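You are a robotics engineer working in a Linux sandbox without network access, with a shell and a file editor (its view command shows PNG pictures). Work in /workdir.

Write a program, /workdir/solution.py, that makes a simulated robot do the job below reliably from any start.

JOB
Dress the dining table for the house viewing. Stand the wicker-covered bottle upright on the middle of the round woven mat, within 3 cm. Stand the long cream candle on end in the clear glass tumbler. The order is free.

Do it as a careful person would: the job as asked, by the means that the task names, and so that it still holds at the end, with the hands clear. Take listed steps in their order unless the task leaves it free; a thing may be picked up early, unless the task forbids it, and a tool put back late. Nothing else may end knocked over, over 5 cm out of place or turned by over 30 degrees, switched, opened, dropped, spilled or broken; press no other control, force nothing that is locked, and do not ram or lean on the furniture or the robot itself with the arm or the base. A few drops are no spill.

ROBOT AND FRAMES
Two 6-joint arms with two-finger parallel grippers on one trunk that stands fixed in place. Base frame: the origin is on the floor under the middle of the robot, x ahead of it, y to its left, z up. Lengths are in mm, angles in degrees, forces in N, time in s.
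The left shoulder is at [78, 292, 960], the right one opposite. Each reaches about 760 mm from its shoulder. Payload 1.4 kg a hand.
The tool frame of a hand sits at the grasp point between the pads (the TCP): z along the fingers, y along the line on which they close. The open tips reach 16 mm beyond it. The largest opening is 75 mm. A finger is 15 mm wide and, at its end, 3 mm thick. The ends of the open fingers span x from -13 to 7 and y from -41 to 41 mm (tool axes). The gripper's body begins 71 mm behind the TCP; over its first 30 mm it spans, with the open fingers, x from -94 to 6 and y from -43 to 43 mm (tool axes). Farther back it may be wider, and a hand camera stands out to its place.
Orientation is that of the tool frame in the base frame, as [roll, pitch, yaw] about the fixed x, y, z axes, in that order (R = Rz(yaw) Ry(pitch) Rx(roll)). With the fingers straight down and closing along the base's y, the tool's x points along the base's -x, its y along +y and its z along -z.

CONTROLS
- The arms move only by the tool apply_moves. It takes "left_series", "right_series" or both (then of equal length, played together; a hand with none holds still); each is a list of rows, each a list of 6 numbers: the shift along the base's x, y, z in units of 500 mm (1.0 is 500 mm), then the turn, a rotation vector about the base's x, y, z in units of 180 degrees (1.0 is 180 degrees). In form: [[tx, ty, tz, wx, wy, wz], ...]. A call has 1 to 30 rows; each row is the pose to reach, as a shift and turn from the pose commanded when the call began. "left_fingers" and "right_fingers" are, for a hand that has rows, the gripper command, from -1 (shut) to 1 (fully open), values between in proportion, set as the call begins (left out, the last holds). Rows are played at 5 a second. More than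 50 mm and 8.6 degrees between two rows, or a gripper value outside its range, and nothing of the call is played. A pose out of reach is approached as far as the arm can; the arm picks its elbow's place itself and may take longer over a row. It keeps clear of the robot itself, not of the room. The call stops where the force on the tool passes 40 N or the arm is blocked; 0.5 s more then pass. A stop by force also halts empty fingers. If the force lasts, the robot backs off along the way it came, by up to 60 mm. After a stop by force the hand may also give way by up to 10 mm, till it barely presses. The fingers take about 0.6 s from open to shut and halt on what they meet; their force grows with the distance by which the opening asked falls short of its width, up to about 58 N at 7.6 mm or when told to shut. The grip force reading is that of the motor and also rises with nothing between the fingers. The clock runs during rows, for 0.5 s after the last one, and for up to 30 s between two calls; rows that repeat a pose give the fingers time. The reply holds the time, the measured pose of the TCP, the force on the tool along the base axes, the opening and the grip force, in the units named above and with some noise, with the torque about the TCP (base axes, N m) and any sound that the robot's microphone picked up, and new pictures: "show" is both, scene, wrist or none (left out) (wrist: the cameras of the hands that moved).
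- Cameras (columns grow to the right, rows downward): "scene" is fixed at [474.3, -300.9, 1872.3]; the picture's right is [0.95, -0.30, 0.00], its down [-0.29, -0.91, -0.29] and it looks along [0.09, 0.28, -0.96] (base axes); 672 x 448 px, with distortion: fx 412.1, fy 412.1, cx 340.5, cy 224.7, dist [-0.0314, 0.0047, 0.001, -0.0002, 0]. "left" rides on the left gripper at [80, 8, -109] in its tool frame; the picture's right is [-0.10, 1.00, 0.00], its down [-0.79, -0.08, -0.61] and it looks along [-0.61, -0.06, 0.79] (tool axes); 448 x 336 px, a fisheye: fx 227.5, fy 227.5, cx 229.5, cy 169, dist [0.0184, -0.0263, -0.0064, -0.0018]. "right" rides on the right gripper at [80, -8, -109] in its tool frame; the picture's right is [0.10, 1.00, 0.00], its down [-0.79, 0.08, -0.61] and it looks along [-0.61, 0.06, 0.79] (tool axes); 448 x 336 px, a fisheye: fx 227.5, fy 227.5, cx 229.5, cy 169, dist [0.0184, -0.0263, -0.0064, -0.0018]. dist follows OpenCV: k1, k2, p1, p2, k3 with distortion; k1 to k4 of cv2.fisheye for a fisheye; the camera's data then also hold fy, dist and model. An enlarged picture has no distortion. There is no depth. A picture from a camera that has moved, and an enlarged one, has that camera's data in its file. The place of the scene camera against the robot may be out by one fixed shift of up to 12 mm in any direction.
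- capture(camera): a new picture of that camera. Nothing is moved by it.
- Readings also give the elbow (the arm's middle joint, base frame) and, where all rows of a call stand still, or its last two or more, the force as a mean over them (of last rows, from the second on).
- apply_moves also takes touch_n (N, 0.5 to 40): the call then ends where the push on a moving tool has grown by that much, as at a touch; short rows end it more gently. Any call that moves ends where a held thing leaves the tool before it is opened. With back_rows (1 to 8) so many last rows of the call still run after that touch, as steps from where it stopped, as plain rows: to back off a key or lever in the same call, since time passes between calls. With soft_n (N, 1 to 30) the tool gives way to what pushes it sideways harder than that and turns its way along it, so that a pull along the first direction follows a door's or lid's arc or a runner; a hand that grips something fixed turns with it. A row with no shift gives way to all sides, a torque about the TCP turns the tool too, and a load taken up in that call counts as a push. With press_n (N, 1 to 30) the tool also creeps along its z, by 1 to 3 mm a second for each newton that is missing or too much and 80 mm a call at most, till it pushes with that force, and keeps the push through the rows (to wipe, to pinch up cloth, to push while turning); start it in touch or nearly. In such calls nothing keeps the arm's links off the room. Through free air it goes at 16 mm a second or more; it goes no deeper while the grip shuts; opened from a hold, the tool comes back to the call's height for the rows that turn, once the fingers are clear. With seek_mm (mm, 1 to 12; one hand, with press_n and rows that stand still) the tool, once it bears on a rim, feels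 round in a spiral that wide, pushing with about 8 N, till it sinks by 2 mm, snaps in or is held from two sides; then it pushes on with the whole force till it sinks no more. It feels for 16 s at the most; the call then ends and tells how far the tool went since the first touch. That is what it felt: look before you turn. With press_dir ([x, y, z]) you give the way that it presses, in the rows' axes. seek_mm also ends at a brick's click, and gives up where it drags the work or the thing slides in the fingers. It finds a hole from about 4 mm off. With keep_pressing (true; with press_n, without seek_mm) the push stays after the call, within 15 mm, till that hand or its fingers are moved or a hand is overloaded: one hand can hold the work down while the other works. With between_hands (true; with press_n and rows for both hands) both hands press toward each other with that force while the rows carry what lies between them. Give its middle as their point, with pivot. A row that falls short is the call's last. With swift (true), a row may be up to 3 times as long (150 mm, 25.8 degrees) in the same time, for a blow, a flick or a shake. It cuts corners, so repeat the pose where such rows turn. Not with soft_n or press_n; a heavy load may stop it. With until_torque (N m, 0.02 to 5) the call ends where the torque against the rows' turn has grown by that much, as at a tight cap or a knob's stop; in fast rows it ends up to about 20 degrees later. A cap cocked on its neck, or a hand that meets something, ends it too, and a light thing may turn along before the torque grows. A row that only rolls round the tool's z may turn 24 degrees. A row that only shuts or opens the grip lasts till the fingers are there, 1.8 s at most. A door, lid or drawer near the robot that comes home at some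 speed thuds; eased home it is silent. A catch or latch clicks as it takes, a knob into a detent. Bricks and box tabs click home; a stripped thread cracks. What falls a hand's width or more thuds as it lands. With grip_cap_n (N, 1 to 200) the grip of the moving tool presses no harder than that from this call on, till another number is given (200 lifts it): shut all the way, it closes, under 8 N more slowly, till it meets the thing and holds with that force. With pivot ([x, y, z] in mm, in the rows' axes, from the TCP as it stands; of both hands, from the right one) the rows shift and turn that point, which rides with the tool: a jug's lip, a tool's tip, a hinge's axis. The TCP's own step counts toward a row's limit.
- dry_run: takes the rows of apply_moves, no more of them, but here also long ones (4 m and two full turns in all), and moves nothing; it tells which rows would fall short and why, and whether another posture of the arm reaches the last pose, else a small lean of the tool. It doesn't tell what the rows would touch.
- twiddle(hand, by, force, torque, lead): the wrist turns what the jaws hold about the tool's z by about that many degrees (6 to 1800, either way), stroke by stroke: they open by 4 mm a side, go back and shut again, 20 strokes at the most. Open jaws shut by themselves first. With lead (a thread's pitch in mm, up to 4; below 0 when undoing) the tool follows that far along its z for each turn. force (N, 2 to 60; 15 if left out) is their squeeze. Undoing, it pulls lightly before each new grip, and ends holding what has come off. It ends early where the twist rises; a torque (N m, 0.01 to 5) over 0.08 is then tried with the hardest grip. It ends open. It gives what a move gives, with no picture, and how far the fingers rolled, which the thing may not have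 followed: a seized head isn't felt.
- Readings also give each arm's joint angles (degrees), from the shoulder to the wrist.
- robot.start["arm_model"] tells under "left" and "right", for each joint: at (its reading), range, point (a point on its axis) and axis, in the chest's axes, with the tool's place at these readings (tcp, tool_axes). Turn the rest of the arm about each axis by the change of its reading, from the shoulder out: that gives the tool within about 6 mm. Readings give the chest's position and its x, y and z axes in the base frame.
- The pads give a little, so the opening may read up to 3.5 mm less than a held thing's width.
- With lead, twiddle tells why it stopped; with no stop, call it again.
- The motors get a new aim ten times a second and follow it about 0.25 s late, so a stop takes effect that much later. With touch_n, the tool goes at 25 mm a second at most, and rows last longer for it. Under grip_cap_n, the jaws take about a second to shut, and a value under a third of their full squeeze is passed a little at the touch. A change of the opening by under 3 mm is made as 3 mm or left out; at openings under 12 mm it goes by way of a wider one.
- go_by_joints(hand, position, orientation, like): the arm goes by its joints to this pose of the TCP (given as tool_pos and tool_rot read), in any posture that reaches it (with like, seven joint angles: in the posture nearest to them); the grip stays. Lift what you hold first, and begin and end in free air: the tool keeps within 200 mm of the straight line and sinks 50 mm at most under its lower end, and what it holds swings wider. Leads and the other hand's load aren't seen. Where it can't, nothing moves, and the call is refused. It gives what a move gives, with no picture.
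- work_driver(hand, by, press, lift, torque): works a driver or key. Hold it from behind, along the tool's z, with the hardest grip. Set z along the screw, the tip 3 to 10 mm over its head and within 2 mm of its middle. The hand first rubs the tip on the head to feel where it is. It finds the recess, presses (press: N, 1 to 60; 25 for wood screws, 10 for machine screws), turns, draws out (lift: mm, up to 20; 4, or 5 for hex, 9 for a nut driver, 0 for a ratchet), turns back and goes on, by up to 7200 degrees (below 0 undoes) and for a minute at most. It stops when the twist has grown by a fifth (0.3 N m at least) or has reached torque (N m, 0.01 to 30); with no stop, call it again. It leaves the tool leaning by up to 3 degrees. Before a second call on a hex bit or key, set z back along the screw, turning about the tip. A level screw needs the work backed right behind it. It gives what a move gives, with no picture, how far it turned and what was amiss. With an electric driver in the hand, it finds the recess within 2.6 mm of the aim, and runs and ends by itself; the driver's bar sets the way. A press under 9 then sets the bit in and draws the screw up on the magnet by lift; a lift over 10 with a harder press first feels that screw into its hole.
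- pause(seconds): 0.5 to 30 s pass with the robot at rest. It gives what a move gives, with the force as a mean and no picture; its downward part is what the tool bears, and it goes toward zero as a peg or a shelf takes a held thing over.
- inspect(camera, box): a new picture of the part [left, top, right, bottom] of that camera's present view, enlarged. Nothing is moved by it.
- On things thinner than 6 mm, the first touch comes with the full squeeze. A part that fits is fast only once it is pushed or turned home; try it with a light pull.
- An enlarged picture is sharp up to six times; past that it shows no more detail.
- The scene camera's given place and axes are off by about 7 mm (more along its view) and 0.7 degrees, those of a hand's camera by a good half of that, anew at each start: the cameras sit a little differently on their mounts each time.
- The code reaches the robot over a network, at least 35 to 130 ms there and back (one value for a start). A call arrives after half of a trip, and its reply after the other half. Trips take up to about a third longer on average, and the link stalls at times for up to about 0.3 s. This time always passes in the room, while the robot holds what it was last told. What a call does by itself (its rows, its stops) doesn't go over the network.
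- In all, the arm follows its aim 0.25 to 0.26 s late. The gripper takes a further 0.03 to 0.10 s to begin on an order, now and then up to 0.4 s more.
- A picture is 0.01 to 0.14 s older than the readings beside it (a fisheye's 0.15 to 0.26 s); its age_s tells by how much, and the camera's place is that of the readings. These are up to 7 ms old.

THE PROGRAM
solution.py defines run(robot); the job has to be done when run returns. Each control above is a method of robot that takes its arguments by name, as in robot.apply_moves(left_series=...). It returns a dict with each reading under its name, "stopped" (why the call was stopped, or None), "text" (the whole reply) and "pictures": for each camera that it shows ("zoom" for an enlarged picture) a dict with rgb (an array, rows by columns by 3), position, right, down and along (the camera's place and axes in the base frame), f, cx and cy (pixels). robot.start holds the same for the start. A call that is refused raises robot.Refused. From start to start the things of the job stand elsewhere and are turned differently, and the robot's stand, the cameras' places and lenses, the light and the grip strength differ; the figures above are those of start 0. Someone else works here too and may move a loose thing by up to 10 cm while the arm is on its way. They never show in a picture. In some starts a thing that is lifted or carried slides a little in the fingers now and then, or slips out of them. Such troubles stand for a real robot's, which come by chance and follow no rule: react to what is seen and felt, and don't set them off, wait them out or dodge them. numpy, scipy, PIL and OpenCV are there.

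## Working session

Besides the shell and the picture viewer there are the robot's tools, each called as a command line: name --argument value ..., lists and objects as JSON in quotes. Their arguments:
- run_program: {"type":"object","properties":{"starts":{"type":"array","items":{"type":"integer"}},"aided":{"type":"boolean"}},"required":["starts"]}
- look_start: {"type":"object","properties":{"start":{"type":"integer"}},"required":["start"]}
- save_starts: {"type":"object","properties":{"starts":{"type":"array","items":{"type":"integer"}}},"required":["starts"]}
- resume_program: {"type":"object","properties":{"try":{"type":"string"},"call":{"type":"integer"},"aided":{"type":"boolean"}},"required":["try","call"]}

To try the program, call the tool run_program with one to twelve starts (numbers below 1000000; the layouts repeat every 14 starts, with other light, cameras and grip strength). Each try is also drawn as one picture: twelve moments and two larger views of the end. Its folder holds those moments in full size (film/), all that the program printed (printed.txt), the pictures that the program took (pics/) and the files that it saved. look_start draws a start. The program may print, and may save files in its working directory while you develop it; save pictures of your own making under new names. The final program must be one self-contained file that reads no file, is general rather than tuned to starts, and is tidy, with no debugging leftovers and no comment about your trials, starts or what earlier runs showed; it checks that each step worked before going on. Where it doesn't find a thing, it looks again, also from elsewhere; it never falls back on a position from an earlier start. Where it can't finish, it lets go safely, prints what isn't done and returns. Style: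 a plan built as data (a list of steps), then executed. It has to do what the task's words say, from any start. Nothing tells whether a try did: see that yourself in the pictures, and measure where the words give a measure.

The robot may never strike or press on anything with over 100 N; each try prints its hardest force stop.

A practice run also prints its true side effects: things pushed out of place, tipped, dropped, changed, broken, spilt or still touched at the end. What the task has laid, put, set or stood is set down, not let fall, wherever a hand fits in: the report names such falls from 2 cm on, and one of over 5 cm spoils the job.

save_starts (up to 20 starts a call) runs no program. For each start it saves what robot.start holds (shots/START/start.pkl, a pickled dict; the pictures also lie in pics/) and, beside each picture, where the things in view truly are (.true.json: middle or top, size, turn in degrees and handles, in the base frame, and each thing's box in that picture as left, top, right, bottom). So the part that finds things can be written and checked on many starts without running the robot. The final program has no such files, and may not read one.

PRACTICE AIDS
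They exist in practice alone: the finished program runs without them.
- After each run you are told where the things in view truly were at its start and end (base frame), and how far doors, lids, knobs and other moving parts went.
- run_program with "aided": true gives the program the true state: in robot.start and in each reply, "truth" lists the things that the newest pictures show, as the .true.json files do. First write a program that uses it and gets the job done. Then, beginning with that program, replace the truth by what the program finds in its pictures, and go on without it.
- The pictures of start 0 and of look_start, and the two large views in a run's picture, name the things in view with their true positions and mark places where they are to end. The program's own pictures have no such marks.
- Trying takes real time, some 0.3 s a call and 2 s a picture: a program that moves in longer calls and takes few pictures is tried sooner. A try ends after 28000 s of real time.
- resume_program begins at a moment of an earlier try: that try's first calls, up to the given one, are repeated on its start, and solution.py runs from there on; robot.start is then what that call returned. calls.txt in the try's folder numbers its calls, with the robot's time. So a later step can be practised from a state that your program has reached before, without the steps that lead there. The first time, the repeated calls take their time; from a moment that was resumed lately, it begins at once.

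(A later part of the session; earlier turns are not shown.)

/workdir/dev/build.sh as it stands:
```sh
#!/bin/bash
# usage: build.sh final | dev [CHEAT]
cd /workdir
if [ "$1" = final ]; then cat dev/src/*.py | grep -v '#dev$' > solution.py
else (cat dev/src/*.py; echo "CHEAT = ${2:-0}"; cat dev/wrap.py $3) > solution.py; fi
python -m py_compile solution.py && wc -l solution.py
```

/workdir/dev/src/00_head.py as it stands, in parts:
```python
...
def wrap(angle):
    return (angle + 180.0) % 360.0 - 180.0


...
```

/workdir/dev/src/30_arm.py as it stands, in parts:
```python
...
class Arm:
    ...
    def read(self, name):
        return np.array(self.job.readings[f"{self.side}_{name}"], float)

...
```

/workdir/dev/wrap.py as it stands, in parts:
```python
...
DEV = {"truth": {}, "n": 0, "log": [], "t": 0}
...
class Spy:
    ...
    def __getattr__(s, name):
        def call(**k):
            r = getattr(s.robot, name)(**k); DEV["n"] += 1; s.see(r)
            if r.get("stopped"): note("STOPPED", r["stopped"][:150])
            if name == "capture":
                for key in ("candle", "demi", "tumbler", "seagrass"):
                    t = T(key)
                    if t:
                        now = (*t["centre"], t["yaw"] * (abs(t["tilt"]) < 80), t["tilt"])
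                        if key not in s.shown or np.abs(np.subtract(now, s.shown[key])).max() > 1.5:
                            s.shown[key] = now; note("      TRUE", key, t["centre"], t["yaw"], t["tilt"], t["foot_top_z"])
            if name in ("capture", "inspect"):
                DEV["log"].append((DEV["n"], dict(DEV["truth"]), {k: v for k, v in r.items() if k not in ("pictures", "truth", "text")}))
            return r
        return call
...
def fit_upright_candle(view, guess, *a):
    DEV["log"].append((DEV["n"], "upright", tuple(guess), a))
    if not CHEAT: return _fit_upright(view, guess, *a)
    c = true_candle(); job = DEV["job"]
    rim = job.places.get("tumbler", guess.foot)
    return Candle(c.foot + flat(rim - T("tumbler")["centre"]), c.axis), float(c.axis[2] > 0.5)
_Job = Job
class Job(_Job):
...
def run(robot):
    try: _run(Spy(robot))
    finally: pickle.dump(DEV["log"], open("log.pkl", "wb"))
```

View /workdir/runs/020_start1/film.png

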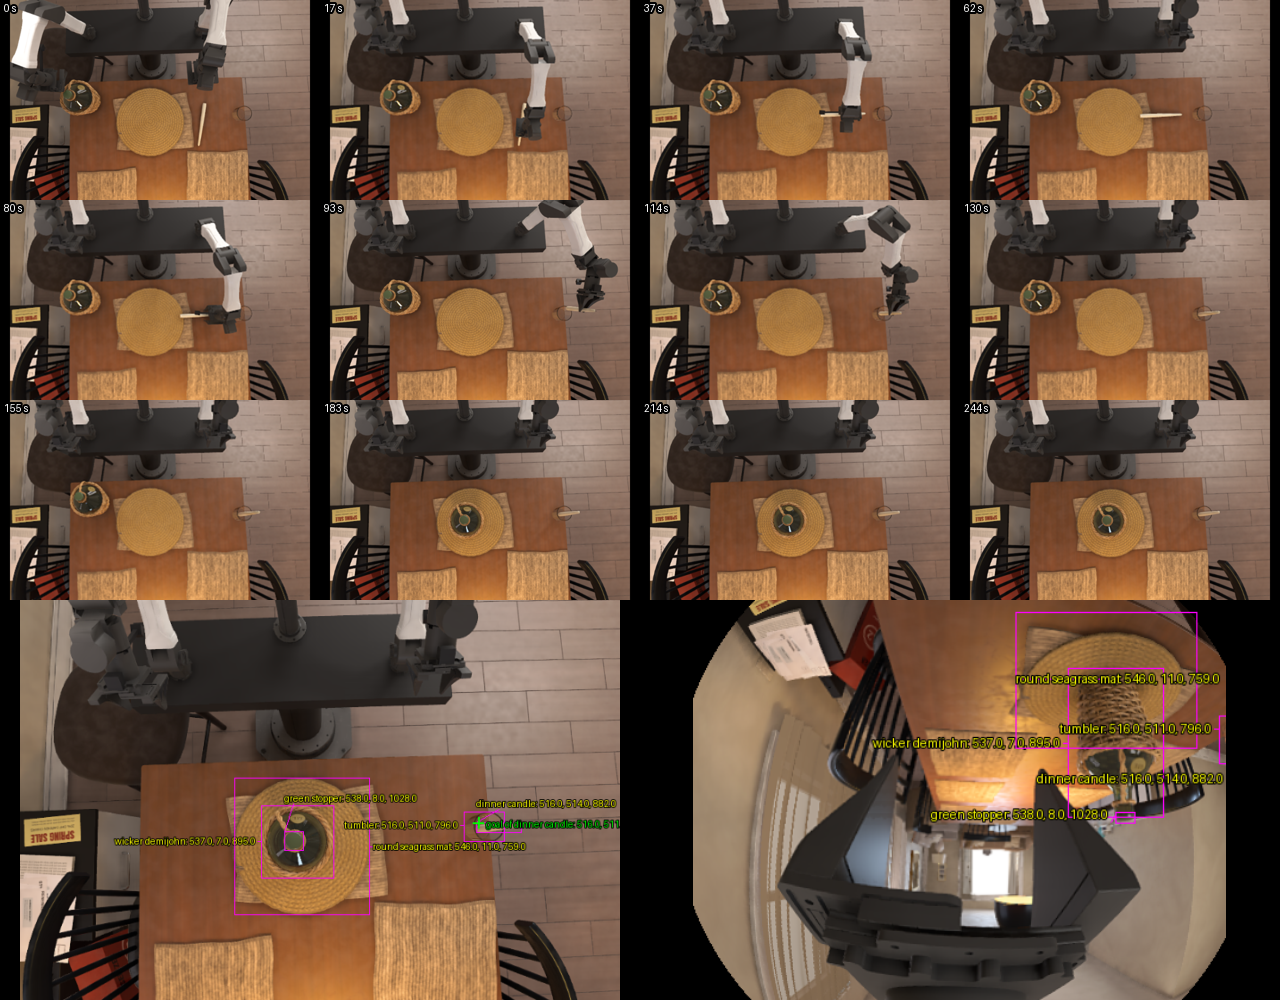

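```bash
cd /workdir && python - <<'E'
s=open('dev/wrap.py').read()
s=s.replace('''_Job = Job''','''def logged(name):
    inner = globals()[name]
    def outer(view, *a):
        out = inner(view, *a)
        DEV["fits"].append((name, DEV["n"], view.picture, plain(a), plain(out), dict(DEV["truth"]), DEV["last"]))
        return out
    globals()[name] = outer
def plain(x): return tuple(plain(y) for y in x) if isinstance(x, tuple) else x
_View = View
class View(_View):
    def __init__(s, picture): super().__init__(picture); s.picture = dict(picture)
DEV["fits"] = []
for _name in ("fit_upright_candle", "fit_near_candle", "fit_neck"): logged(_name)
_Job = Job''')
s=s.replace('''            if name in ("capture", "inspect"):
                DEV["log"].append((DEV["n"], dict(DEV["truth"]), {k: v for k, v in r.items() if k not in ("pictures", "truth", "text")}))
''','''            DEV["last"] = {k: v for k, v in r.items() if k not in ("pictures", "truth", "text")}
''')
s=s.replace('''    DEV["log"].append((DEV["n"], "upright", tuple(guess), a))\n''','')
s=s.replace('''pickle.dump(DEV["log"], open("log.pkl", "wb"))''','''
        for f in DEV["fits"]:
            if isinstance(f[2]["rgb"], np.ndarray) and f[2]["rgb"].ndim == 3: f[2]["rgb"] = cv2.imencode(".png", f[2]["rgb"])[1].tobytes()
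        pickle.dump(DEV["fits"], open("log.pkl", "wb"))''')
open('dev/wrap.py','w').write(s)
E
dev/build.sh dev 1; df -h /workdir | tail -1
```

```text
1250 solution.py
/dev/vda        252G  2.0G   80G   3% /
```

run_program --starts '[0,20,43,55,93,31,5,11,2,10,7,12]' --aided true

```text
start 0: the program ran to its end; ended at 105 s after 70 calls; force stops 0; side effects: none; picture: runs/021_start0/film.png
truly, at the start (base frame, mm): wicker demijohn middle [649.0, -340.0, 883.0], turned -90.0 degrees; round seagrass mat middle [607.0, -44.0, 759.0], turned -90.0 degrees; dinner candle middle [643.0, 356.0, 761.0], turned 73.0 degrees; tumbler middle [515.0, 302.0, 796.0], turned 102.0 degrees; green stopper middle [650.0, -340.0, 1014.0], turned -90.0 degrees
truly, at the end (base frame, mm): wicker demijohn middle [596.0, -32.0, 895.0], turned -69.0 degrees; round seagrass mat middle [605.0, -34.0, 759.0], turned -90.0 degrees; dinner candle middle [643.0, 356.0, 761.0], turned 73.0 degrees; tumbler middle [515.0, 302.0, 796.0], turned 102.0 degrees
7 760. ] [0.3 1.  0. ]) 0.95
   #7 t6 relay (105.00 1.00 -12.00 18.00) -16.00 [517.9  37.9 772. ] -135.00
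reach for the candle
   #9 t13 near candle [658.  376.3 755. ] 68.65 0.82
trouble: a pose is out of the left arm's reach
   #13 t21 spot mat [592.8 -22.  762. ] 0.62
   #14 t21 spot bottle ([ 640.3 -325.7  750. ] 189.00) 0.84
   #15 t21 spot tumbler [500.1 330.2 842. ] 1.00
   #17 t21 spot candle ([596.1 277.7 760. ] [0.3 1.  0. ]) 0.95
   #17 t21 relay (105.00 1.00 -12.00 18.00) -16.00 [517.9  37.9 772. ] -135.00
reach for the candle
   #19 t27 near candle [653.1 371.1 760.2] 68.96 0.82
   #23 t32 near candle [659.3 380.7 757.5] 68.37 0.88
trouble: a pose is out of the left arm's reach
   #27 t40 spot mat [593.2 -22.1 762. ] 0.62
   #28 t40 spot bottle ([ 640.2 -325.8  750. ] 189.00) 0.84
   #29 t40 spot tumbler [500.1 330.3 842. ] 1.00
   #31 t40 spot candle ([596.1 277.7 760. ] [0.3 1.  0. ]) 0.95
   #31 t40 relay (105.00 1.00 -12.00 18.00) -16.00 [517.9  37.9 772. ] -135.00
reach for the candle
   #33 t46 near candle [652.4 371.1 760. ] 69.13 0.82
   #35 t49 near candle [663.7 379.1 763.6] 68.34 0.88
trouble: a pose is out of the left arm's reach
   #39 t57 spot mat [592.6 -21.9 762. ] 0.62
   #40 t57 spot bottle ([ 640.3 -325.9  750. ] 189.00) 0.85
   #41 t57 spot tumbler [500.1 330.2 842. ] 1.00
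   #43 t57 spot candle ([596.1 277.7 760. ] [0.3 1.  0. ]) 0.95
   #43 t57 relay (105.00 1.00 -12.00 18.00) -16.00 [517.9  37.9 772. ] -135.00
reach for the candle
   #45 t63 near candle [660.7 385.4 752.3] 67.76 0.83
trouble: a pose is out of the left arm's reach
   #47 t67 bottle off by [  47.7 -304.    -0. ]
reach for the bottle
   #49 t70 neck [ 649.1 -334.4  967.1] [ 0.5 -1.7] 0.59
   #51 t73 neck [ 665.3 -332.2  977.6] [ 2.7 -3.8] 0.57
   #54 t77 neck [ 653.4 -333.1  970.7] [-1.8 -2.7] 0.66
   #57 t79 neck [ 652.7 -335.6  970.3] [-1.7 -3. ] 0.66
   #59 t82 at neck [-0.   0.6  0.7]
grip the bottle's neck
set the bottle on the mat
let go of the bottle
   #66 t104       TRUE demi [596.0, -32.0, 895.0] -69.00 0 [762.0, 1028.0]
   #66 t104       TRUE seagrass [605.0, -34.0, 759.0] -90.00 0 [756.0, 762.0]
   #66 t104 spot mat [590.8 -11.8 762. ] 0.63
   #67 t104 spot bottle ([587.3  -7.5 750. ] 210.00) 0.81
   #68 t104 spot tumbler [500.1 330.3 842. ] 1.00
   #70 t104 spot candle ([596.1 277.7 760. ] [0.3 1.  0. ]) 0.95
trouble: the candle or the tumbler is out of reach
   #70 t104 bottle off by [-5.1  0.1  0. ]
Not done: the candle stands in the tumbler

start 20: the program ran to its end; ended at 109 s after 100 calls; force stops 0; side effects: none; picture: runs/021_start20/film.png
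truly, at the start (base frame, mm): wicker demijohn middle [499.0, -340.0, 883.0], turned -90.0 degrees; round seagrass mat middle [491.0, -42.0, 759.0], turned -91.0 degrees; dinner candle middle [342.0, 303.0, 761.0], turned -131.0 degrees; tumbler middle [496.0, 371.0, 796.0], turned 25.0 degrees; green stopper middle [500.0, -340.0, 1014.0], turned -90.0 degrees; woven place mat middle [498.0, -25.0, 752.0], its own corners [[359.0, -253.0, 753.0], [636.0, -234.0, 753.0], [640.0, 196.0, 753.0], [332.0, 169.0, 753.0]], 94% lying open
truly, at the end (base frame, mm): wicker demijohn middle [485.0, -49.0, 895.0], turned -61.0 degrees; round seagrass mat middle [490.0, -43.0, 759.0], turned -91.0 degrees; dinner candle middle [503.0, 373.0, 882.0], turned 121.0 degrees; tumbler middle [496.0, 371.0, 796.0], turned 25.0 degrees; green stopper middle [486.0, -49.0, 1028.0], turned -56.0 degrees
   #3 t6       TRUE candle [342.0, 303.0, 761.0] -131.00 0 [750.0, 772.0]
   #3 t6       TRUE demi [499.0, -340.0, 883.0] -90.00 0 [750.0, 1016.0]
   #3 t6       TRUE tumbler [496.0, 371.0, 796.0] 25.00 0 [750.0, 842.0]
   #3 t6       TRUE seagrass [491.0, -42.0, 759.0] -91.00 0 [756.0, 762.0]
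   #3 t6 spot mat [491.4 -59.6 762. ] 0.65
   #4 t6 spot bottle ([ 500.5 -361.   750. ] 186.00) 0.76
   #5 t6 spot tumbler [497.4 361.8 842. ] 0.99
   #7 t6 spot candle ([420.5 384.4 760. ] [-0.6 -0.8  0. ]) 0.89
   #7 t6 direct (135.00 -1.00 24.00 0.00) 22.02 -56.97
reach for the candle
   #9 t11 near candle [348.8 305.  765. ] -128.46 0.86
   #12 t14 near candle [350.3 308.7 765.5] -128.22 0.86
pick the candle up
   #26 t26 touch [341.8 297.  766.1]
hold the candle upright over the tumbler
lower the candle into the tumbler
   #30 t35       TRUE candle [495.0, 381.0, 1022.0] -139.00 89 [901.0, 1143.0]
   #31 t35 rim [-0.  0.  0.] 0.80
   #31 t35 held candle [ -0.6 -11.4  -0. ] [-0.8 -0.7] 1.00
   #34 t37       TRUE candle [496.0, 370.0, 1020.0] -140.00 90 [899.0, 1141.0]
   #35 t37 rim [1.4 0.4 0. ] 0.81
   #35 t37 held candle [ 0.  1. -0.] [-0. -0.] 1.00
   #73 t67 touch [496.6 378.5 888. ] 753.00
set the candle plumb
   #74 t67       TRUE candle [498.0, 368.0, 883.0] -161.00 90 [762.0, 1004.0]
   #75 t67 rim [-0.2  0.5  0. ] 0.86
   #75 t67 held candle [-2.  3.  0.] [-0. -0.] 1.00
let go of the candle
   #80 t78       TRUE candle [503.0, 373.0, 882.0] 121.00 92 [761.0, 1003.0]
   #80 t78 spot mat [491.3 -59.8 762. ] 0.64
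   #81 t78 spot bottle ([ 500.3 -361.1  750. ] 186.00) 0.76
   #82 t78 spot tumbler [497.6 362.3 842. ] 1.00
   #83 t78 bottle off by [   9.  -301.4   -0. ]
reach for the bottle
   #85 t81 neck [ 487.1 -340.4  979.7] [ 8.4 -0.7] 0.54
   #87 t84 neck [ 505.  -337.2  981. ] [-5.3  2.2] 0.60
   #90 t88 neck [ 509.3 -338.5  985. ] [-6.8  1.8] 0.61
   #91 t90 at neck [ 0.1 -1.1  0.7]
grip the bottle's neck
set the bottle on the mat
let go of the bottle
   #97 t108       TRUE demi [485.0, -49.0, 895.0] -61.00 0 [762.0, 1028.0]
   #97 t108 spot mat [490.7 -60.1 762. ] 0.64
   #98 t108 spot bottle ([484.7 -68.6 750. ] 219.00) 0.84
   #99 t108 spot tumbler [497.6 362.3 842. ] 1.00
   #100 t108 bottle off by [-4.6 -2.7  0. ]
The table is dressed.

start 43: the program ran to its end; ended at 124 s after 94 calls; force stops 0; side effects: none; picture: runs/021_start43/film.png
truly, at the start (base frame, mm): wicker demijohn middle [412.0, -342.0, 883.0], turned -93.0 degrees; round seagrass mat middle [541.0, 8.0, 759.0], turned -91.0 degrees; dinner candle middle [567.0, 296.0, 761.0], turned -11.0 degrees; tumbler middle [516.0, 511.0, 796.0], turned -173.0 degrees; green stopper middle [413.0, -342.0, 1014.0], turned -93.0 degrees; woven place mat middle [549.0, 26.0, 752.0], its own corners [[409.0, -202.0, 753.0], [690.0, -183.0, 753.0], [691.0, 246.0, 753.0], [382.0, 218.0, 753.0]], 93% lying open
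truly, at the end (base frame, mm): wicker demijohn middle [533.0, 5.0, 895.0], turned -66.0 degrees; round seagrass mat middle [542.0, 9.0, 759.0], turned -91.0 degrees; dinner candle middle [471.0, 292.0, 762.0], turned 76.0 degrees; tumbler middle [516.0, 511.0, 796.0], turned -173.0 degrees; green stopper middle [534.0, 6.0, 1026.0], turned -65.0 degrees
   #3 t6       TRUE candle [567.0, 296.0, 761.0] -11.00 0 [750.0, 772.0]
   #3 t6       TRUE demi [412.0, -342.0, 883.0] -93.00 0 [750.0, 1016.0]
   #3 t6       TRUE tumbler [516.0, 511.0, 796.0] -173.00 0 [750.0, 842.0]
   #3 t6       TRUE seagrass [541.0, 8.0, 759.0] -91.00 0 [756.0, 762.0]
   #3 t6 spot mat [541.5  11.5 762. ] 0.61
   #4 t6 spot bottle ([ 411.8 -337.3  750. ] 183.00) 0.80
   #5 t6 spot tumbler [518.9 517.  842. ] 0.94
   #7 t6 spot candle ([450.5 325.4 760. ] [ 1.  -0.2  0. ]) 0.90
   #7 t6 relay (105.00 1.00 -12.00 0.00) 0.00 [460.8 322.9 760. ] 75.00
reach for the candle
   #9 t12 near candle [579.8 290.9 762.6] -13.24 0.78
   #13 t16 near candle [587.7 288.5 761. ] -13.53 0.77
pick the candle up
   #29 t31 touch [575.  291.7 767. ]
lay the candle where it can be taken for standing
   #48 t52 touch [480.  297.7 769.8]
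   #53 t63       TRUE candle [469.0, 291.0, 763.0] 76.00 62 [744.0, 781.0]
   #53 t63 spot mat [541.2  11.  762. ] 0.60
   #54 t63 spot bottle ([ 411.6 -337.5  750. ] 183.00) 0.80
   #55 t63 spot tumbler [518.8 517.1 842. ] 0.94
   #56 t63 bottle off by [-129.6 -348.5   -0. ]
reach for the bottle
   #58 t66 neck [ 403.6 -350.3 1008.9] [2.7 3.8] 0.63
   #60 t69 neck [ 406.2 -342.5 1012.5] [-3.9  1.4] 0.57
   #64 t73 neck [ 406.5 -341.7 1012.6] [-11.2   1.6] 0.62
   #66 t76 at neck [0.1 0.8 1.4]
grip the bottle's neck
set the bottle on the mat
let go of the bottle
   #72 t93       TRUE candle [470.0, 292.0, 762.0] 76.00 60 [744.0, 781.0]
   #72 t93       TRUE demi [538.0, -15.0, 895.0] -69.00 0 [762.0, 1028.0]
   #72 t93 spot mat [542.7  12.4 762. ] 0.57
   #73 t93 spot bottle ([537.2 -17.5 750. ] 210.00) 0.87
   #74 t93 spot tumbler [519.  516.8 842. ] 0.92
   #75 t93 bottle off by [ -3.5 -24.6   0. ]
reach for the bottle
   #77 t96 neck [ 530.1   -2.  1028.2] [0.7 3.3] 0.64
   #79 t99 neck [ 530.2   -0.2 1028.3] [-8.7 -3.8] 0.68
   #83 t103 neck [ 531.4   -0.2 1027.9] [-10.5  -5. ] 0.72
   #85 t106 at neck [ 0.9  0.4 -0.8]
grip the bottle's neck
set the bottle on the mat
let go of the bottle
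   #91 t123       TRUE candle [471.0, 292.0, 762.0] 76.00 55 [744.0, 781.0]
   #91 t123       TRUE demi [533.0, 5.0, 895.0] -66.00 0 [762.0, 1028.0]
   #91 t123 spot mat [543.   12.7 762. ] 0.58
   #92 t123 spot bottle ([532.5   3.7 750. ] 213.00) 0.85
   #93 t123 spot tumbler [519.9 517.7 842. ] 0.92
   #94 t123 bottle off by [-8.3 -4.   0. ]
The table is dressed.

start 55: the program ran to its end; ended at 475 s after 505 calls; force stops 0; side effects: demijohn/cap was pushed out of place; demijohn/cap came off; demijohn/cap was dropped, not set down; picture: runs/021_start55/film.png
truly, at the start (base frame, mm): wicker demijohn middle [452.0, -325.0, 883.0], turned -63.0 degrees; round seagrass mat middle [460.0, 70.0, 759.0], turned 179.0 degrees; dinner candle middle [386.0, 319.0, 761.0], turned -25.0 degrees; tumbler middle [505.0, 493.0, 796.0], turned -79.0 degrees; green stopper middle [453.0, -325.0, 1014.0], turned -63.0 degrees; woven place mat middle [547.0, 26.0, 752.0], its own corners [[402.0, -203.0, 753.0], [701.0, -183.0, 753.0], [694.0, 242.0, 753.0], [376.0, 228.0, 753.0]], 100% lying open
truly, at the end (base frame, mm): wicker demijohn middle [456.0, -309.0, 883.0], turned -68.0 degrees; round seagrass mat middle [460.0, 70.0, 759.0], turned 179.0 degrees; dinner candle middle [382.0, 336.0, 761.0], turned -24.0 degrees; tumbler middle [515.0, 494.0, 796.0], turned -79.0 degrees
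.7 512.1 842. ] 1.00
   #470 t464 spot candle ([276.4 396.9 760. ] [ 0.9 -0.4  0. ]) 0.85
   #470 t464 direct (135.00 1.00 10.00 0.00) 15.22 -24.88
trouble: the bottle is not to be seen
   #471 t464 spot mat [458.8  82.1 762. ] 0.55
   #472 t464 spot bottle ([ 437.  -226.7  750. ] 342.00) 0.14
   #473 t464 spot bottle ([253.2 226.8 750. ] 219.00) 0.14
   #474 t464 spot bottle ([ 681.1 -385.1  750. ] 96.00) 0.17
   #475 t464 spot tumbler [512.7 512.1 842. ] 1.00
   #477 t464 spot candle ([276.5 396.8 760. ] [ 0.9 -0.4  0. ]) 0.85
   #477 t464 direct (135.00 1.00 10.00 0.00) 15.22 -24.89
trouble: the bottle is not to be seen
   #478 t464 spot mat [458.7  82.  762. ] 0.55
   #479 t464 spot bottle ([ 436.9 -226.9  750. ] 342.00) 0.14
   #480 t464 spot bottle ([251.4 219.6 750. ] 222.00) 0.14
   #481 t464 spot bottle ([ 683.3 -393.9  750. ] 258.00) 0.19
   #482 t464 spot tumbler [512.7 512.1 842. ] 1.00
   #484 t464 spot candle ([276.4 396.9 760. ] [ 0.9 -0.4  0. ]) 0.85
   #484 t464 direct (135.00 1.00 10.00 0.00) 15.22 -24.89
trouble: the bottle is not to be seen
   #485 t464 spot mat [458.8  82.2 762. ] 0.55
   #486 t464 spot bottle ([ 436.5 -227.1  750. ] 342.00) 0.14
   #487 t464 spot bottle ([250.8 219.5 750. ] 222.00) 0.14
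   #488 t464 spot bottle ([ 683.6 -395.3  750. ] 258.00) 0.18
   #489 t464 spot tumbler [512.7 512.1 842. ] 1.00
   #491 t464 spot candle ([276.3 396.8 760. ] [ 0.9 -0.4  0. ]) 0.85
   #491 t464 direct (135.00 1.00 10.00 0.00) 15.22 -24.89
trouble: the bottle is not to be seen
   #492 t464 spot mat [459.   81.8 762. ] 0.54
   #493 t464 spot bottle ([ 436.8 -226.1  750. ] 342.00) 0.13
   #494 t464 spot bottle ([251.4 218.4 750. ] 222.00) 0.13
   #495 t464 spot bottle ([ 681.2 -385.9  750. ] 96.00) 0.18
   #496 t464 spot tumbler [512.7 512.1 842. ] 1.00
   #498 t464 spot candle ([276.5 396.9 760. ] [ 0.9 -0.4  0. ]) 0.85
   #498 t464 direct (135.00 1.00 10.00 0.00) 15.22 -24.89
trouble: the bottle is not to be seen
   #499 t464 spot mat [458.8  82.  762. ] 0.55
   #500 t464 spot bottle ([ 436.6 -226.7  750. ] 342.00) 0.14
   #501 t464 spot bottle ([250.4 220.6 750. ] 222.00) 0.13
   #502 t464 spot bottle ([ 681.1 -385.3  750. ] 96.00) 0.17
   #503 t464 spot tumbler [512.7 512.2 842. ] 1.00
   #505 t464 spot candle ([276.5 396.8 760. ] [ 0.9 -0.4  0. ]) 0.85
   #505 t464 direct (135.00 1.00 10.00 0.00) 15.23 -24.88
trouble: the bottle is not to be seen
Not done: the candle stands in the tumbler; the bottle stands on the middle of the mat

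start 93: the program ran to its end; ended at 253 s after 236 calls; force stops 0; side effects: none; picture: runs/021_start93/film.png
truly, at the start (base frame, mm): wicker demijohn middle [447.0, -392.0, 883.0], turned 152.0 degrees; round seagrass mat middle [541.0, -42.0, 759.0], turned -91.0 degrees; dinner candle middle [493.0, 290.0, 761.0], turned -176.0 degrees; tumbler middle [535.0, 403.0, 796.0], turned -79.0 degrees; green stopper middle [446.0, -393.0, 1014.0], turned 152.0 degrees; padded stool middle [115.0, -625.0, 331.0], turned -98.0 degrees; woven place mat middle [548.0, -24.0, 752.0], its own corners [[408.0, -252.0, 753.0], [689.0, -232.0, 753.0], [689.0, 198.0, 753.0], [382.0, 169.0, 753.0]], 94% lying open
truly, at the end (base frame, mm): wicker demijohn middle [543.0, -43.0, 895.0], turned 145.0 degrees; round seagrass mat middle [543.0, -40.0, 759.0], turned -91.0 degrees; dinner candle middle [540.0, 406.0, 882.0], turned 118.0 degrees; tumbler middle [537.0, 402.0, 796.0], turned -79.0 degrees; green stopper middle [542.0, -44.0, 1027.0], turned 145.0 degrees
 t106       TRUE tumbler [537.0, 402.0, 796.0] -79.00 0 [750.0, 842.0]
   #112 t106 rim [ 3.9 -0.7  0. ] 0.82
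   #112 t106 held candle [ 25.3 -12.9   0. ] [11.1 -4.3] 1.00
trouble: a pose is out of the left arm's reach
lay the candle back
   #129 t130 touch [487.6 295.8 772.3]
   #134 t139       TRUE candle [495.0, 292.0, 761.0] -178.00 18 [747.0, 775.0]
   #134 t139 spot mat [539.1 -38.6 762. ] 0.62
   #135 t139 spot bottle ([ 438.6 -387.2  750. ] 72.00) 0.79
   #136 t139 spot tumbler [538.4 409.4 842. ] 1.00
   #138 t139 spot candle ([617.4 301.8 760. ] [-1. -0.  0.]) 0.91
   #138 t139 direct (150.00 -1.00 24.00 0.00) 19.03 -52.10
reach for the candle
   #140 t144 near candle [500.8 297.1 777.3] -178.49 0.82
   #143 t147 near candle [499.5 296.4 781.2] -178.51 0.83
pick the candle up
   #160 t162 touch [471.  294.8 771.7]
hold the candle upright over the tumbler
lower the candle into the tumbler
   #164 t172       TRUE candle [544.0, 406.0, 1021.0] -23.00 88 [899.0, 1142.0]
   #165 t172 rim [ 0.9 -0.6  0. ] 0.87
   #165 t172 held candle [-3.1 -5.6 -0. ] [ 1.8 -0.8] 1.00
   #168 t175       TRUE candle [536.0, 403.0, 1022.0] -45.00 89 [901.0, 1142.0]
   #169 t175 rim [ 0.6 -0.7  0. ] 0.79
   #169 t175 held candle [ 2.5 -2.5 -0. ] [ 0.7 -0.7] 1.00
   #207 t208 touch [525.4 408.1 908.4] 758.40
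set the candle plumb
   #208 t208       TRUE candle [538.0, 403.0, 883.0] 171.00 91 [761.0, 1004.0]
   #209 t208 rim [ 0.7 -0.9  0. ] 0.69
   #209 t208 held candle [ 1.1 -1.3  0. ] [ 1.  -0.2] 1.00
let go of the candle
   #214 t220       TRUE candle [540.0, 406.0, 882.0] 118.00 92 [761.0, 1003.0]
   #214 t220 spot mat [539.3 -38.7 762. ] 0.61
   #215 t220 spot bottle ([ 438.6 -387.1  750. ] 72.00) 0.79
   #216 t220 spot tumbler [538.3 409.6 842. ] 0.92
   #217 t220 bottle off by [-100.6 -348.4   -0. ]
reach for the bottle
   #219 t224 neck [ 456.9 -380.2  977.1] [-5.2 -2.1] 0.43
   #221 t227 neck [ 449.8 -386.2  982.7] [-4.7 -6.7] 0.60
   #225 t231 neck [ 451.2 -386.   983.7] [-5.1 -5.6] 0.62
   #227 t234 at neck [ 0.   1.  -1.6]
grip the bottle's neck
set the bottle on the mat
let go of the bottle
   #233 t252       TRUE demi [543.0, -43.0, 895.0] 145.00 0 [762.0, 1028.0]
   #233 t252       TRUE seagrass [543.0, -40.0, 759.0] -91.00 0 [756.0, 762.0]
   #233 t252 spot mat [541.6 -36.3 762. ] 0.61
   #234 t252 spot bottle ([542.7 -46.5 750. ] 66.00) 0.84
   #235 t252 spot tumbler [538.1 409.5 842. ] 0.92
   #236 t252 bottle off by [-2.1 -5.   0. ]
The table is dressed.

start 31: the program ran to its end; ended at 300 s after 265 calls; force stops 1, the hardest at 46 N; side effects: none; picture: runs/021_start31/film.png
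truly, at the start (base frame, mm): wicker demijohn middle [451.0, -340.0, 883.0], turned 44.0 degrees; round seagrass mat middle [541.0, 8.0, 759.0], turned -91.0 degrees; dinner candle middle [565.0, 324.0, 761.0], turned 14.0 degrees; tumbler middle [496.0, 496.0, 796.0], turned 169.0 degrees; green stopper middle [450.0, -339.0, 1014.0], turned 44.0 degrees; padded stool middle [115.0, -575.0, 331.0], turned -98.0 degrees; woven place mat middle [549.0, 26.0, 752.0], its own corners [[409.0, -202.0, 753.0], [690.0, -183.0, 753.0], [691.0, 246.0, 753.0], [382.0, 218.0, 753.0]], 93% lying open
truly, at the end (base frame, mm): wicker demijohn middle [567.0, 9.0, 897.0], turned 84.0 degrees; round seagrass mat middle [570.0, 17.0, 761.0], turned -86.0 degrees; dinner candle middle [486.0, 247.0, 763.0], turned 60.0 degrees; tumbler middle [502.0, 499.0, 796.0], turned 167.0 degrees; green stopper middle [565.0, 11.0, 1029.0], turned 84.0 degrees
1.00
   #153 t159       TRUE candle [498.0, 495.0, 881.0] -142.00 97 [760.0, 1001.0]
   #153 t159       TRUE tumbler [502.0, 499.0, 796.0] 167.00 0 [750.0, 842.0]
   #154 t159 rim [3.8 3.2 0. ] 0.77
   #154 t159 held candle [15.5 13.   0. ] [5.5 4.3] 1.00
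trouble: a pose is out of the left arm's reach
lay the candle back
   #172 t183 touch [507.1 274.9 767.2]
   #177 t193       TRUE candle [491.0, 248.0, 768.0] 65.00 23 [746.0, 790.0]
   #177 t193 spot mat [558.1  -4.9 762. ] 0.57
   #178 t193 spot bottle ([ 465.5 -351.4  750. ] 327.00) 0.91
   #179 t193 spot tumbler [514.9 490.  842. ] 0.95
   #181 t193 spot candle ([455.7 129.7 760. ] [0.4 0.9 0. ]) 0.90
   #181 t193 relay (105.00 -1.00 -12.00 0.00) 16.00 [480.8  22.9 772. ] 75.00
reach for the candle
   #183 t201 near candle [490.3 245.5 775.7] 67.24 0.87
   #186 t204 near candle [490.8 250.1 780.8] 67.43 0.87
pick the candle up
   #206 t222 touch [492.3 236.3 771.4]
lay the candle where it can be taken for standing
   #226 t243 STOPPED stopped in row 1 (left hand): the force on the tool passed its limit at 46 N (the readings are from after the stop); the commanded pose is now the mea
trouble: stopped in row 1 (left hand): the force on the tool passed its limit at 46 N (the readings are from after the stop); the commanded pose is now the measured one
lay the candle back
   #239 t258 touch [489.5 235.4 772. ]
   #244 t269       TRUE candle [484.0, 248.0, 763.0] 61.00 101 [742.0, 784.0]
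   #244 t269       TRUE seagrass [568.0, 17.0, 762.0] -86.00 1 [754.0, 769.0]
   #244 t269 spot mat [586.6   2.9 762. ] 0.60
   #245 t269 spot bottle ([ 465.5 -351.4  750. ] 327.00) 0.91
   #246 t269 spot tumbler [514.8 490.1 842. ] 0.95
   #247 t269 bottle off by [-121.2 -354.3   -0. ]
reach for the bottle
   #249 t272 neck [ 471.7 -343.7  983.5] [5.4 0.1] 0.45
   #251 t276 neck [ 455.5 -338.2  996.4] [-7.7  1. ] 0.80
   #254 t279 neck [ 452.7 -338.4  994.4] [-8.5  1. ] 0.80
   #256 t282 at neck [ 0.  -0.2  1.5]
grip the bottle's neck
set the bottle on the mat
let go of the bottle
   #262 t299       TRUE candle [486.0, 247.0, 763.0] 60.00 84 [745.0, 781.0]
   #262 t299       TRUE demi [567.0, 9.0, 897.0] 84.00 1 [762.0, 1032.0]
   #262 t299       TRUE seagrass [570.0, 17.0, 761.0] -86.00 1 [754.0, 768.0]
   #262 t299 spot mat [588.5   2.9 762. ] 0.60
   #263 t299 spot bottle ([579.8   3.  750. ] 3.00) 0.81
   #264 t299 spot tumbler [514.9 490.1 842. ] 0.96
   #265 t299 bottle off by [-9.8  1.7  0. ]
The table is dressed.

start 5: the program ran to its end; ended at 351 s after 333 calls; force stops 0; side effects: none; picture: runs/021_start5/film.png
truly, at the start (base frame, mm): wicker demijohn middle [549.0, -340.0, 883.0], turned -90.0 degrees; round seagrass mat middle [541.0, -42.0, 759.0], turned -91.0 degrees; dinner candle middle [554.0, 273.0, 761.0], turned 10.0 degrees; tumbler middle [500.0, 385.0, 796.0], turned -145.0 degrees; green stopper middle [550.0, -340.0, 1014.0], turned -90.0 degrees; woven place mat middle [548.0, -25.0, 752.0], its own corners [[409.0, -253.0, 753.0], [686.0, -234.0, 753.0], [690.0, 196.0, 753.0], [382.0, 169.0, 753.0]], 94% lying open
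truly, at the end (base frame, mm): wicker demijohn middle [546.0, -46.0, 895.0], turned -78.0 degrees; round seagrass mat middle [544.0, -45.0, 759.0], turned -91.0 degrees; dinner candle middle [525.0, 387.0, 882.0], turned 131.0 degrees; tumbler middle [517.0, 382.0, 796.0], turned -141.0 degrees; green stopper middle [547.0, -46.0, 1028.0], turned -74.0 degrees
.0] 168.00 104 [760.0, 997.0]
   #205 t206       TRUE tumbler [517.0, 382.0, 796.0] -141.00 0 [750.0, 842.0]
   #206 t206 rim [ 3.  19.2  0. ] -0.11
   #206 t206 held candle [43.4 -9.   0. ] [13.6 -2.9] 1.00
trouble: the candle stands beside the tumbler
lay the candle back
   #222 t226 touch [483.9 -14.2 783.4]
   #227 t238       TRUE candle [529.0, 2.0, 773.0] -166.00 0 [762.0, 784.0]
   #227 t238 spot mat [555.6 -40.7 762. ] 0.61
   #228 t238 spot bottle ([ 560.6 -342.3  750. ] 189.00) 0.82
   #229 t238 spot tumbler [527.  394.5 842. ] 0.99
   #231 t238 spot candle ([661.7  35.7 760. ] [-1.  -0.2  0. ]) 0.87
   #231 t238 direct (165.00 -1.00 24.00 0.00) 18.70 -53.56
reach for the candle
   #233 t243 near candle [528.7  -3.1 780.8] -165.54 0.79
   #236 t247 near candle [519.8  -6.2 786.7] -165.33 0.86
pick the candle up
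   #255 t263 touch [478.8 -20.3 782.8]
hold the candle upright over the tumbler
lower the candle into the tumbler
   #259 t272       TRUE candle [499.0, 382.0, 1025.0] -125.00 90 [904.0, 1146.0]
   #260 t272 rim [0.1 0.  0. ] 0.81
   #260 t272 held candle [18.  0. -0.] [-0. -0.] 1.00
   #263 t275       TRUE candle [517.0, 385.0, 1025.0] -137.00 90 [905.0, 1146.0]
   #264 t275 rim [-0.  -0.2  0. ] 0.83
   #264 t275 held candle [ 0. -3. -0.] [-0. -0.] 1.00
   #301 t304 touch [519.4 384.9 932. ] 767.00
set the candle plumb
   #302 t304       TRUE candle [523.0, 384.0, 883.0] -177.00 91 [761.0, 1004.0]
   #303 t304 rim [0.2 1.4 0. ] 0.81
   #303 t304 held candle [-3.9 -1.9  0. ] [1.  0.1] 1.00
let go of the candle
   #308 t316       TRUE candle [525.0, 387.0, 882.0] 131.00 92 [761.0, 1003.0]
   #308 t316 spot mat [556.9 -41.8 762. ] 0.61
   #309 t316 spot bottle ([ 560.5 -342.2  750. ] 189.00) 0.82
   #310 t316 spot tumbler [527.4 395.7 842. ] 0.91
   #311 t316 bottle off by [   3.7 -300.4   -0. ]
reach for the bottle
   #313 t320 neck [ 542.4 -353.4  973.6] [9.5 0.6] 0.53
   #315 t323 neck [ 572.8 -343.9  980. ] [-5.8 -1.6] 0.52
   #318 t326 neck [ 565.9 -339.7  979.2] [-4.6  0.6] 0.61
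   #322 t330 neck [ 569.2 -340.3  982.3] [-7.7  0. ] 0.62
   #324 t333 at neck [ 0.5  0.7 -1.9]
grip the bottle's neck
set the bottle on the mat
let go of the bottle
   #330 t350       TRUE demi [546.0, -46.0, 895.0] -78.00 0 [762.0, 1028.0]
   #330 t350 spot mat [557.1 -41.5 762. ] 0.62
   #331 t350 spot bottle ([558.4 -45.7 750. ] 201.00) 0.80
   #332 t350 spot tumbler [527.4 395.7 842. ] 0.91
   #333 t350 bottle off by [-0.  -0.6  0. ]
The table is dressed.

start 11: the program ran to its end; ended at 98 s after 76 calls; force stops 0; side effects: none; picture: runs/021_start11/film.png
truly, at the start (base frame, mm): wicker demijohn middle [599.0, -340.0, 883.0], turned -90.0 degrees; round seagrass mat middle [591.0, -42.0, 759.0], turned -91.0 degrees; dinner candle middle [474.0, 343.0, 761.0], turned -1.0 degrees; tumbler middle [504.0, 460.0, 796.0], turned -6.0 degrees; green stopper middle [600.0, -340.0, 1014.0], turned -90.0 degrees; padded stool middle [165.0, -625.0, 331.0], turned -98.0 degrees
truly, at the end (base frame, mm): wicker demijohn middle [584.0, -46.0, 895.0], turned -67.0 degrees; round seagrass mat middle [592.0, -42.0, 759.0], turned -91.0 degrees; dinner candle middle [433.0, 243.0, 761.0], turned -89.0 degrees; tumbler middle [504.0, 460.0, 796.0], turned -6.0 degrees; green stopper middle [585.0, -45.0, 1027.0], turned -67.0 degrees
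   #3 t6       TRUE candle [474.0, 343.0, 761.0] -1.00 0 [750.0, 772.0]
   #3 t6       TRUE demi [599.0, -340.0, 883.0] -90.00 0 [750.0, 1016.0]
   #3 t6       TRUE tumbler [504.0, 460.0, 796.0] -6.00 0 [750.0, 842.0]
   #3 t6       TRUE seagrass [591.0, -42.0, 759.0] -91.00 0 [756.0, 762.0]
   #3 t6 spot mat [592.5 -55.7 762. ] 0.59
   #4 t6 spot bottle ([ 602.1 -355.7  750. ] 189.00) 0.85
   #5 t6 spot tumbler [508.1 454.1 842. ] 1.00
   #7 t6 spot candle ([363.9 340.  760. ] [ 1. -0.  0.]) 0.87
   #7 t6 relay (105.00 1.00 0.00 0.00) 0.00 [440. 237. 760.] -90.00
reach for the candle
   #9 t12 near candle [477.1 339.4 760.8] -3.20 0.85
   #13 t17 near candle [474.  338.2 763.6] -3.23 0.85
pick the candle up
   #31 t34 touch [462.2 339.3 766.1]
lay the candle where it can be taken for standing
   #50 t56 touch [434.5 254.6 764.4]
   #55 t67       TRUE candle [433.0, 243.0, 761.0] -89.00 36 [745.0, 777.0]
   #55 t67 spot mat [592.6 -55.9 762. ] 0.59
   #56 t67 spot bottle ([ 602.2 -355.8  750. ] 189.00) 0.85
   #57 t67 spot tumbler [508.1 454.1 842. ] 1.00
   #58 t67 bottle off by [   9.7 -299.9   -0. ]
reach for the bottle
   #60 t70 neck [ 581.2 -350.2  997.2] [4.2 1.9] 0.60
   #62 t74 neck [ 590.6 -343.5  997.5] [-4.1  4.2] 0.59
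   #65 t77 neck [ 592.7 -343.9  999.6] [-3.4  4.8] 0.60
   #67 t81 at neck [0.6 1.2 0.3]
grip the bottle's neck
set the bottle on the mat
let go of the bottle
   #73 t97       TRUE demi [584.0, -46.0, 895.0] -67.00 0 [762.0, 1028.0]
   #73 t97 spot mat [593.1 -55.1 762. ] 0.59
   #74 t97 spot bottle ([587.9 -55.6 750. ] 213.00) 0.86
   #75 t97 spot tumbler [507.7 454.3 842. ] 1.00
   #76 t97 bottle off by [-5.4 -1.6  0. ]
The table is dressed.

start 2: the program ran to its end; ended at 374 s after 355 calls; force stops 0; side effects: none; picture: runs/021_start2/film.png
truly, at the start (base frame, mm): wicker demijohn middle [499.0, -290.0, 883.0], turned -90.0 degrees; round seagrass mat middle [443.0, 8.0, 759.0], turned 175.0 degrees; dinner candle middle [529.0, 364.0, 761.0], turned 12.0 degrees; tumbler middle [383.0, 483.0, 796.0], turned -120.0 degrees; green stopper middle [500.0, -290.0, 1014.0], turned -90.0 degrees; woven place mat middle [495.0, 35.0, 752.0], its own corners [[350.0, -176.0, 753.0], [649.0, -179.0, 753.0], [633.0, 249.0, 753.0], [328.0, 220.0, 753.0]], 94% lying open
truly, at the end (base frame, mm): wicker demijohn middle [411.0, 8.0, 906.0], turned -18.0 degrees; round seagrass mat middle [457.0, 21.0, 759.0], turned 169.0 degrees; dinner candle middle [410.0, 61.0, 769.0], turned -132.0 degrees; tumbler middle [391.0, 485.0, 796.0], turned -122.0 degrees; green stopper middle [428.0, -16.0, 1034.0], turned -16.0 degrees
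   #308 t327 spot mat [425.6  22.6 762. ] 0.63
   #309 t327 spot bottle ([440.3   1.  750. ] 222.00) 0.67
   #310 t327 spot tumbler [371.8 495.5 842. ] 1.00
   #311 t327 bottle off by [ 15.8 -20.8   0. ]
reach for the bottle
   #313 t330 neck [523.   29.4 909.1] [ 5.8 -8.1] 0.27
trouble: the hand camera does not see the bottle's neck
   #317 t337 spot mat [425.9  22.2 762. ] 0.63
   #318 t337 spot bottle ([440.1   0.6 750. ] 219.00) 0.67
   #319 t337 spot tumbler [371.8 495.4 842. ] 1.00
   #320 t337 bottle off by [ 15.3 -20.8   0. ]
reach for the bottle
   #322 t341 neck [477.8  -1.9 917.5] [-3.2 -3.9] 0.34
trouble: the right arm fell short
   #327 t356       TRUE candle [410.0, 61.0, 769.0] -132.00 164 [748.0, 789.0]
   #327 t356       TRUE demi [411.0, 8.0, 906.0] -18.00 13 [750.0, 1063.0]
   #327 t356       TRUE seagrass [457.0, 21.0, 759.0] 169.00 0 [755.0, 762.0]
   #327 t356 spot mat [435.8  24.3 762. ] 0.63
   #328 t356 spot bottle ([410.9 -14.6 750. ] 249.00) 0.65
   #329 t356 spot tumbler [371.7 495.4 842. ] 1.00
   #331 t356 spot candle ([407.8  87.6 760. ] [0.7 0.7 0. ]) 0.35
   #332 t356 spot candle ([488.8 177.1 760. ] [-0.7 -0.7  0. ]) 0.37
trouble: the candle is not to be seen
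   #333 t356 spot mat [436.   24.2 762. ] 0.63
   #334 t356 spot bottle ([410.8 -14.  750. ] 264.00) 0.66
   #335 t356 spot tumbler [371.8 495.4 842. ] 1.00
   #337 t356 spot candle ([382.1  59.7 760. ] [0.7 0.7 0. ]) 0.28
   #338 t356 spot candle ([488.6 177.4 760. ] [-0.7 -0.8  0. ]) 0.37
trouble: the candle is not to be seen
   #339 t356 spot mat [435.7  24.  762. ] 0.64
   #340 t356 spot bottle ([411.7 -14.4 750. ] 249.00) 0.65
   #341 t356 spot tumbler [371.8 495.4 842. ] 1.00
   #343 t356 spot candle ([407.8  87.4 760. ] [0.7 0.7 0. ]) 0.35
   #344 t356 spot candle ([489.1 177.  760. ] [-0.7 -0.7  0. ]) 0.36
trouble: the candle is not to be seen
   #344 t356 bottle off by [-22.6 -37.4   0. ]
reach for the bottle
   #346 t364 neck [ 414.5 -107.1  993.1] [ 5.2 -1.9] 0.38
trouble: it is no longer where it was
   #350 t372 spot mat [435.8  24.7 762. ] 0.63
   #351 t372 spot bottle ([411.3 -14.1 750. ] 249.00) 0.66
   #352 t372 spot tumbler [371.7 495.4 842. ] 1.00
   #354 t372 spot candle ([408.   87.3 760. ] [0.7 0.7 0. ]) 0.35
   #355 t372 spot candle ([489.3 176.9 760. ] [-0.7 -0.7  0. ]) 0.37
trouble: the candle is not to be seen
   #355 t372 bottle off by [-23.1 -37.8   0. ]
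Not done: the candle stands in the tumbler; the bottle stands on the middle of the mat

start 10: the program ran to its end; ended at 144 s after 102 calls; force stops 0; side effects: none; picture: runs/021_start10/film.png
truly, at the start (base frame, mm): wicker demijohn middle [488.0, -390.0, 883.0], turned -163.0 degrees; round seagrass mat middle [503.0, -47.0, 759.0], turned 88.0 degrees; dinner candle middle [575.0, 237.0, 761.0], turned 6.0 degrees; tumbler middle [460.0, 372.0, 796.0], turned -10.0 degrees; green stopper middle [488.0, -391.0, 1014.0], turned -163.0 degrees; padded stool middle [165.0, -625.0, 331.0], turned -98.0 degrees
truly, at the end (base frame, mm): wicker demijohn middle [492.0, -58.0, 895.0], turned -88.0 degrees; round seagrass mat middle [502.0, -45.0, 759.0], turned 88.0 degrees; dinner candle middle [456.0, 40.0, 773.0], turned -136.0 degrees; tumbler middle [460.0, 372.0, 796.0], turned -10.0 degrees; green stopper middle [494.0, -58.0, 1026.0], turned -88.0 degrees
. ] 114.00) 0.89
   #5 t7 spot tumbler [453.7 363.2 842. ] 1.00
   #7 t7 spot candle ([447.4 218.4 760. ] [1.  0.1 0. ]) 0.92
   #7 t7 relay (105.00 1.00 -12.00 0.00) -16.00 [417.9  17.9 772. ] -135.00
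reach for the candle
   #9 t13 near candle [581.2 231.2 762.9] 6.03 0.84
   #11 t15 near candle [590.2 232.  758. ] 6.02 0.84
pick the candle up
   #23 t26 touch [579.3 227.8 767.4]
lay the candle where it can be taken for standing
   #40 t48 touch [451.1  32.1 783.4]
   #45 t60       TRUE candle [455.0, 39.0, 773.0] -136.00 36 [757.0, 788.0]
   #45 t60       TRUE seagrass [501.0, -46.0, 759.0] 88.00 0 [755.0, 763.0]
   #45 t60 spot mat [489.6 -53.  762. ] 0.65
   #46 t60 spot bottle ([ 479.2 -393.   750. ] 117.00) 0.90
   #47 t60 spot tumbler [453.6 363.2 842. ] 1.00
   #48 t60 bottle off by [ -10.4 -340.    -0. ]
reach for the bottle
   #50 t64 neck [ 484.2 -348.4  946.4] [-4.2 -2.8] 0.45
trouble: it is no longer where it was
trouble: a pose is out of the right arm's reach
   #53 t70 spot mat [489.9 -52.8 762. ] 0.63
   #54 t70 spot bottle ([ 479.1 -393.3  750. ] 117.00) 0.90
   #55 t70 spot tumbler [453.6 363.3 842. ] 1.00
   #56 t70 bottle off by [ -10.8 -340.5   -0. ]
reach for the bottle
   #58 t74 neck [ 484.5 -348.8  946.3] [-4.3 -2.9] 0.44
   #60 t78 neck [ 494.2 -395.5  992.8] [ 3.7 10.1] 0.66
   #63 t82 neck [ 485.6 -395.   984.2] [5.3 5.1] 0.60
   #66 t84 neck [ 486.6 -391.7  982.7] [5.2 5.8] 0.64
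   #68 t88 at neck [ 1.   0.7 -1.2]
grip the bottle's neck
set the bottle on the mat
let go of the bottle
   #74 t105       TRUE demi [491.0, -61.0, 895.0] -84.00 0 [761.0, 1028.0]
   #74 t105 spot mat [489.7 -52.5 762. ] 0.63
   #75 t105 spot bottle ([482.5 -65.6 750. ] 198.00) 0.87
   #76 t105 spot tumbler [453.9 363.6 842. ] 1.00
   #77 t105 bottle off by [ -5.5 -11.6   0. ]
reach for the bottle
   #79 t109 neck [488.5 -81.2 983.5] [4.9 3.9] 0.45
   #81 t112 neck [505.3 -64.  980.2] [-4.  1.] 0.64
   #84 t115 neck [512.8 -56.5 989. ] [-5.5  2. ] 0.59
   #87 t118 neck [498.3 -62.3 981.8] [ 0.9 -1.2] 0.57
   #90 t120 neck [505.6 -63.3 983.7] [-2.2  4.6] 0.63
   #93 t125 at neck [ 0.8 -0.2 -1.3]
grip the bottle's neck
set the bottle on the mat
let go of the bottle
   #99 t143       TRUE demi [492.0, -58.0, 895.0] -88.00 0 [761.0, 1029.0]
   #99 t143 spot mat [490. -52. 762.] 0.64
   #100 t143 spot bottle ([483.9 -62.6 750. ] 192.00) 0.86
   #101 t143 spot tumbler [453.6 363.3 842. ] 1.00
   #102 t143 bottle off by [-4.5 -9.1  0. ]
The table is dressed.

start 7: the program ran to its end; ended at 188 s after 157 calls; force stops 0; side effects: none; picture: runs/021_start7/film.png
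truly, at the start (base frame, mm): wicker demijohn middle [524.0, -376.0, 883.0], turned 83.0 degrees; round seagrass mat middle [576.0, 8.0, 759.0], turned 1.0 degrees; dinner candle middle [484.0, 276.0, 761.0], turned 179.0 degrees; tumbler middle [589.0, 454.0, 796.0], turned 59.0 degrees; green stopper middle [523.0, -376.0, 1014.0], turned 83.0 degrees; padded stool middle [165.0, -625.0, 331.0], turned -98.0 degrees
truly, at the end (base frame, mm): wicker demijohn middle [573.0, 5.0, 895.0], turned 120.0 degrees; round seagrass mat middle [575.0, 8.0, 759.0], turned 0.0 degrees; dinner candle middle [591.0, 457.0, 882.0], turned -130.0 degrees; tumbler middle [589.0, 454.0, 796.0], turned 59.0 degrees
3 t60 spot tumbler [616.7 464.2 842. ] 0.99
   #55 t60 spot candle ([557.9 377.2 760. ] [-0.5 -0.8  0. ]) 0.91
   #55 t60 direct (165.00 1.00 24.00 0.00) 19.01 26.43
reach for the candle
   #57 t67 near candle [471.9 254.3 766.7] -120.17 0.95
   #60 t70 near candle [467.  252.3 760.8] -120.09 0.87
pick the candle up
   #72 t81 touch [445.5 212.9 768.3]
hold the candle upright over the tumbler
lower the candle into the tumbler
   #76 t91       TRUE candle [581.0, 438.0, 1002.0] -38.00 90 [881.0, 1123.0]
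   #77 t91 rim [-0.2  0.1  0. ] 0.85
   #77 t91 held candle [ 8. 16. -0.] [ 0. -0.] 1.00
   #80 t93       TRUE candle [589.0, 453.0, 1001.0] -30.00 89 [880.0, 1122.0]
   #81 t93 rim [-0.2  0.   0. ] 0.89
   #81 t93 held candle [ 1.8 -0.  -0. ] [ 0.9 -0.5] 1.00
   #112 t118 touch [588.1 455.3 940.8] 775.80
set the candle plumb
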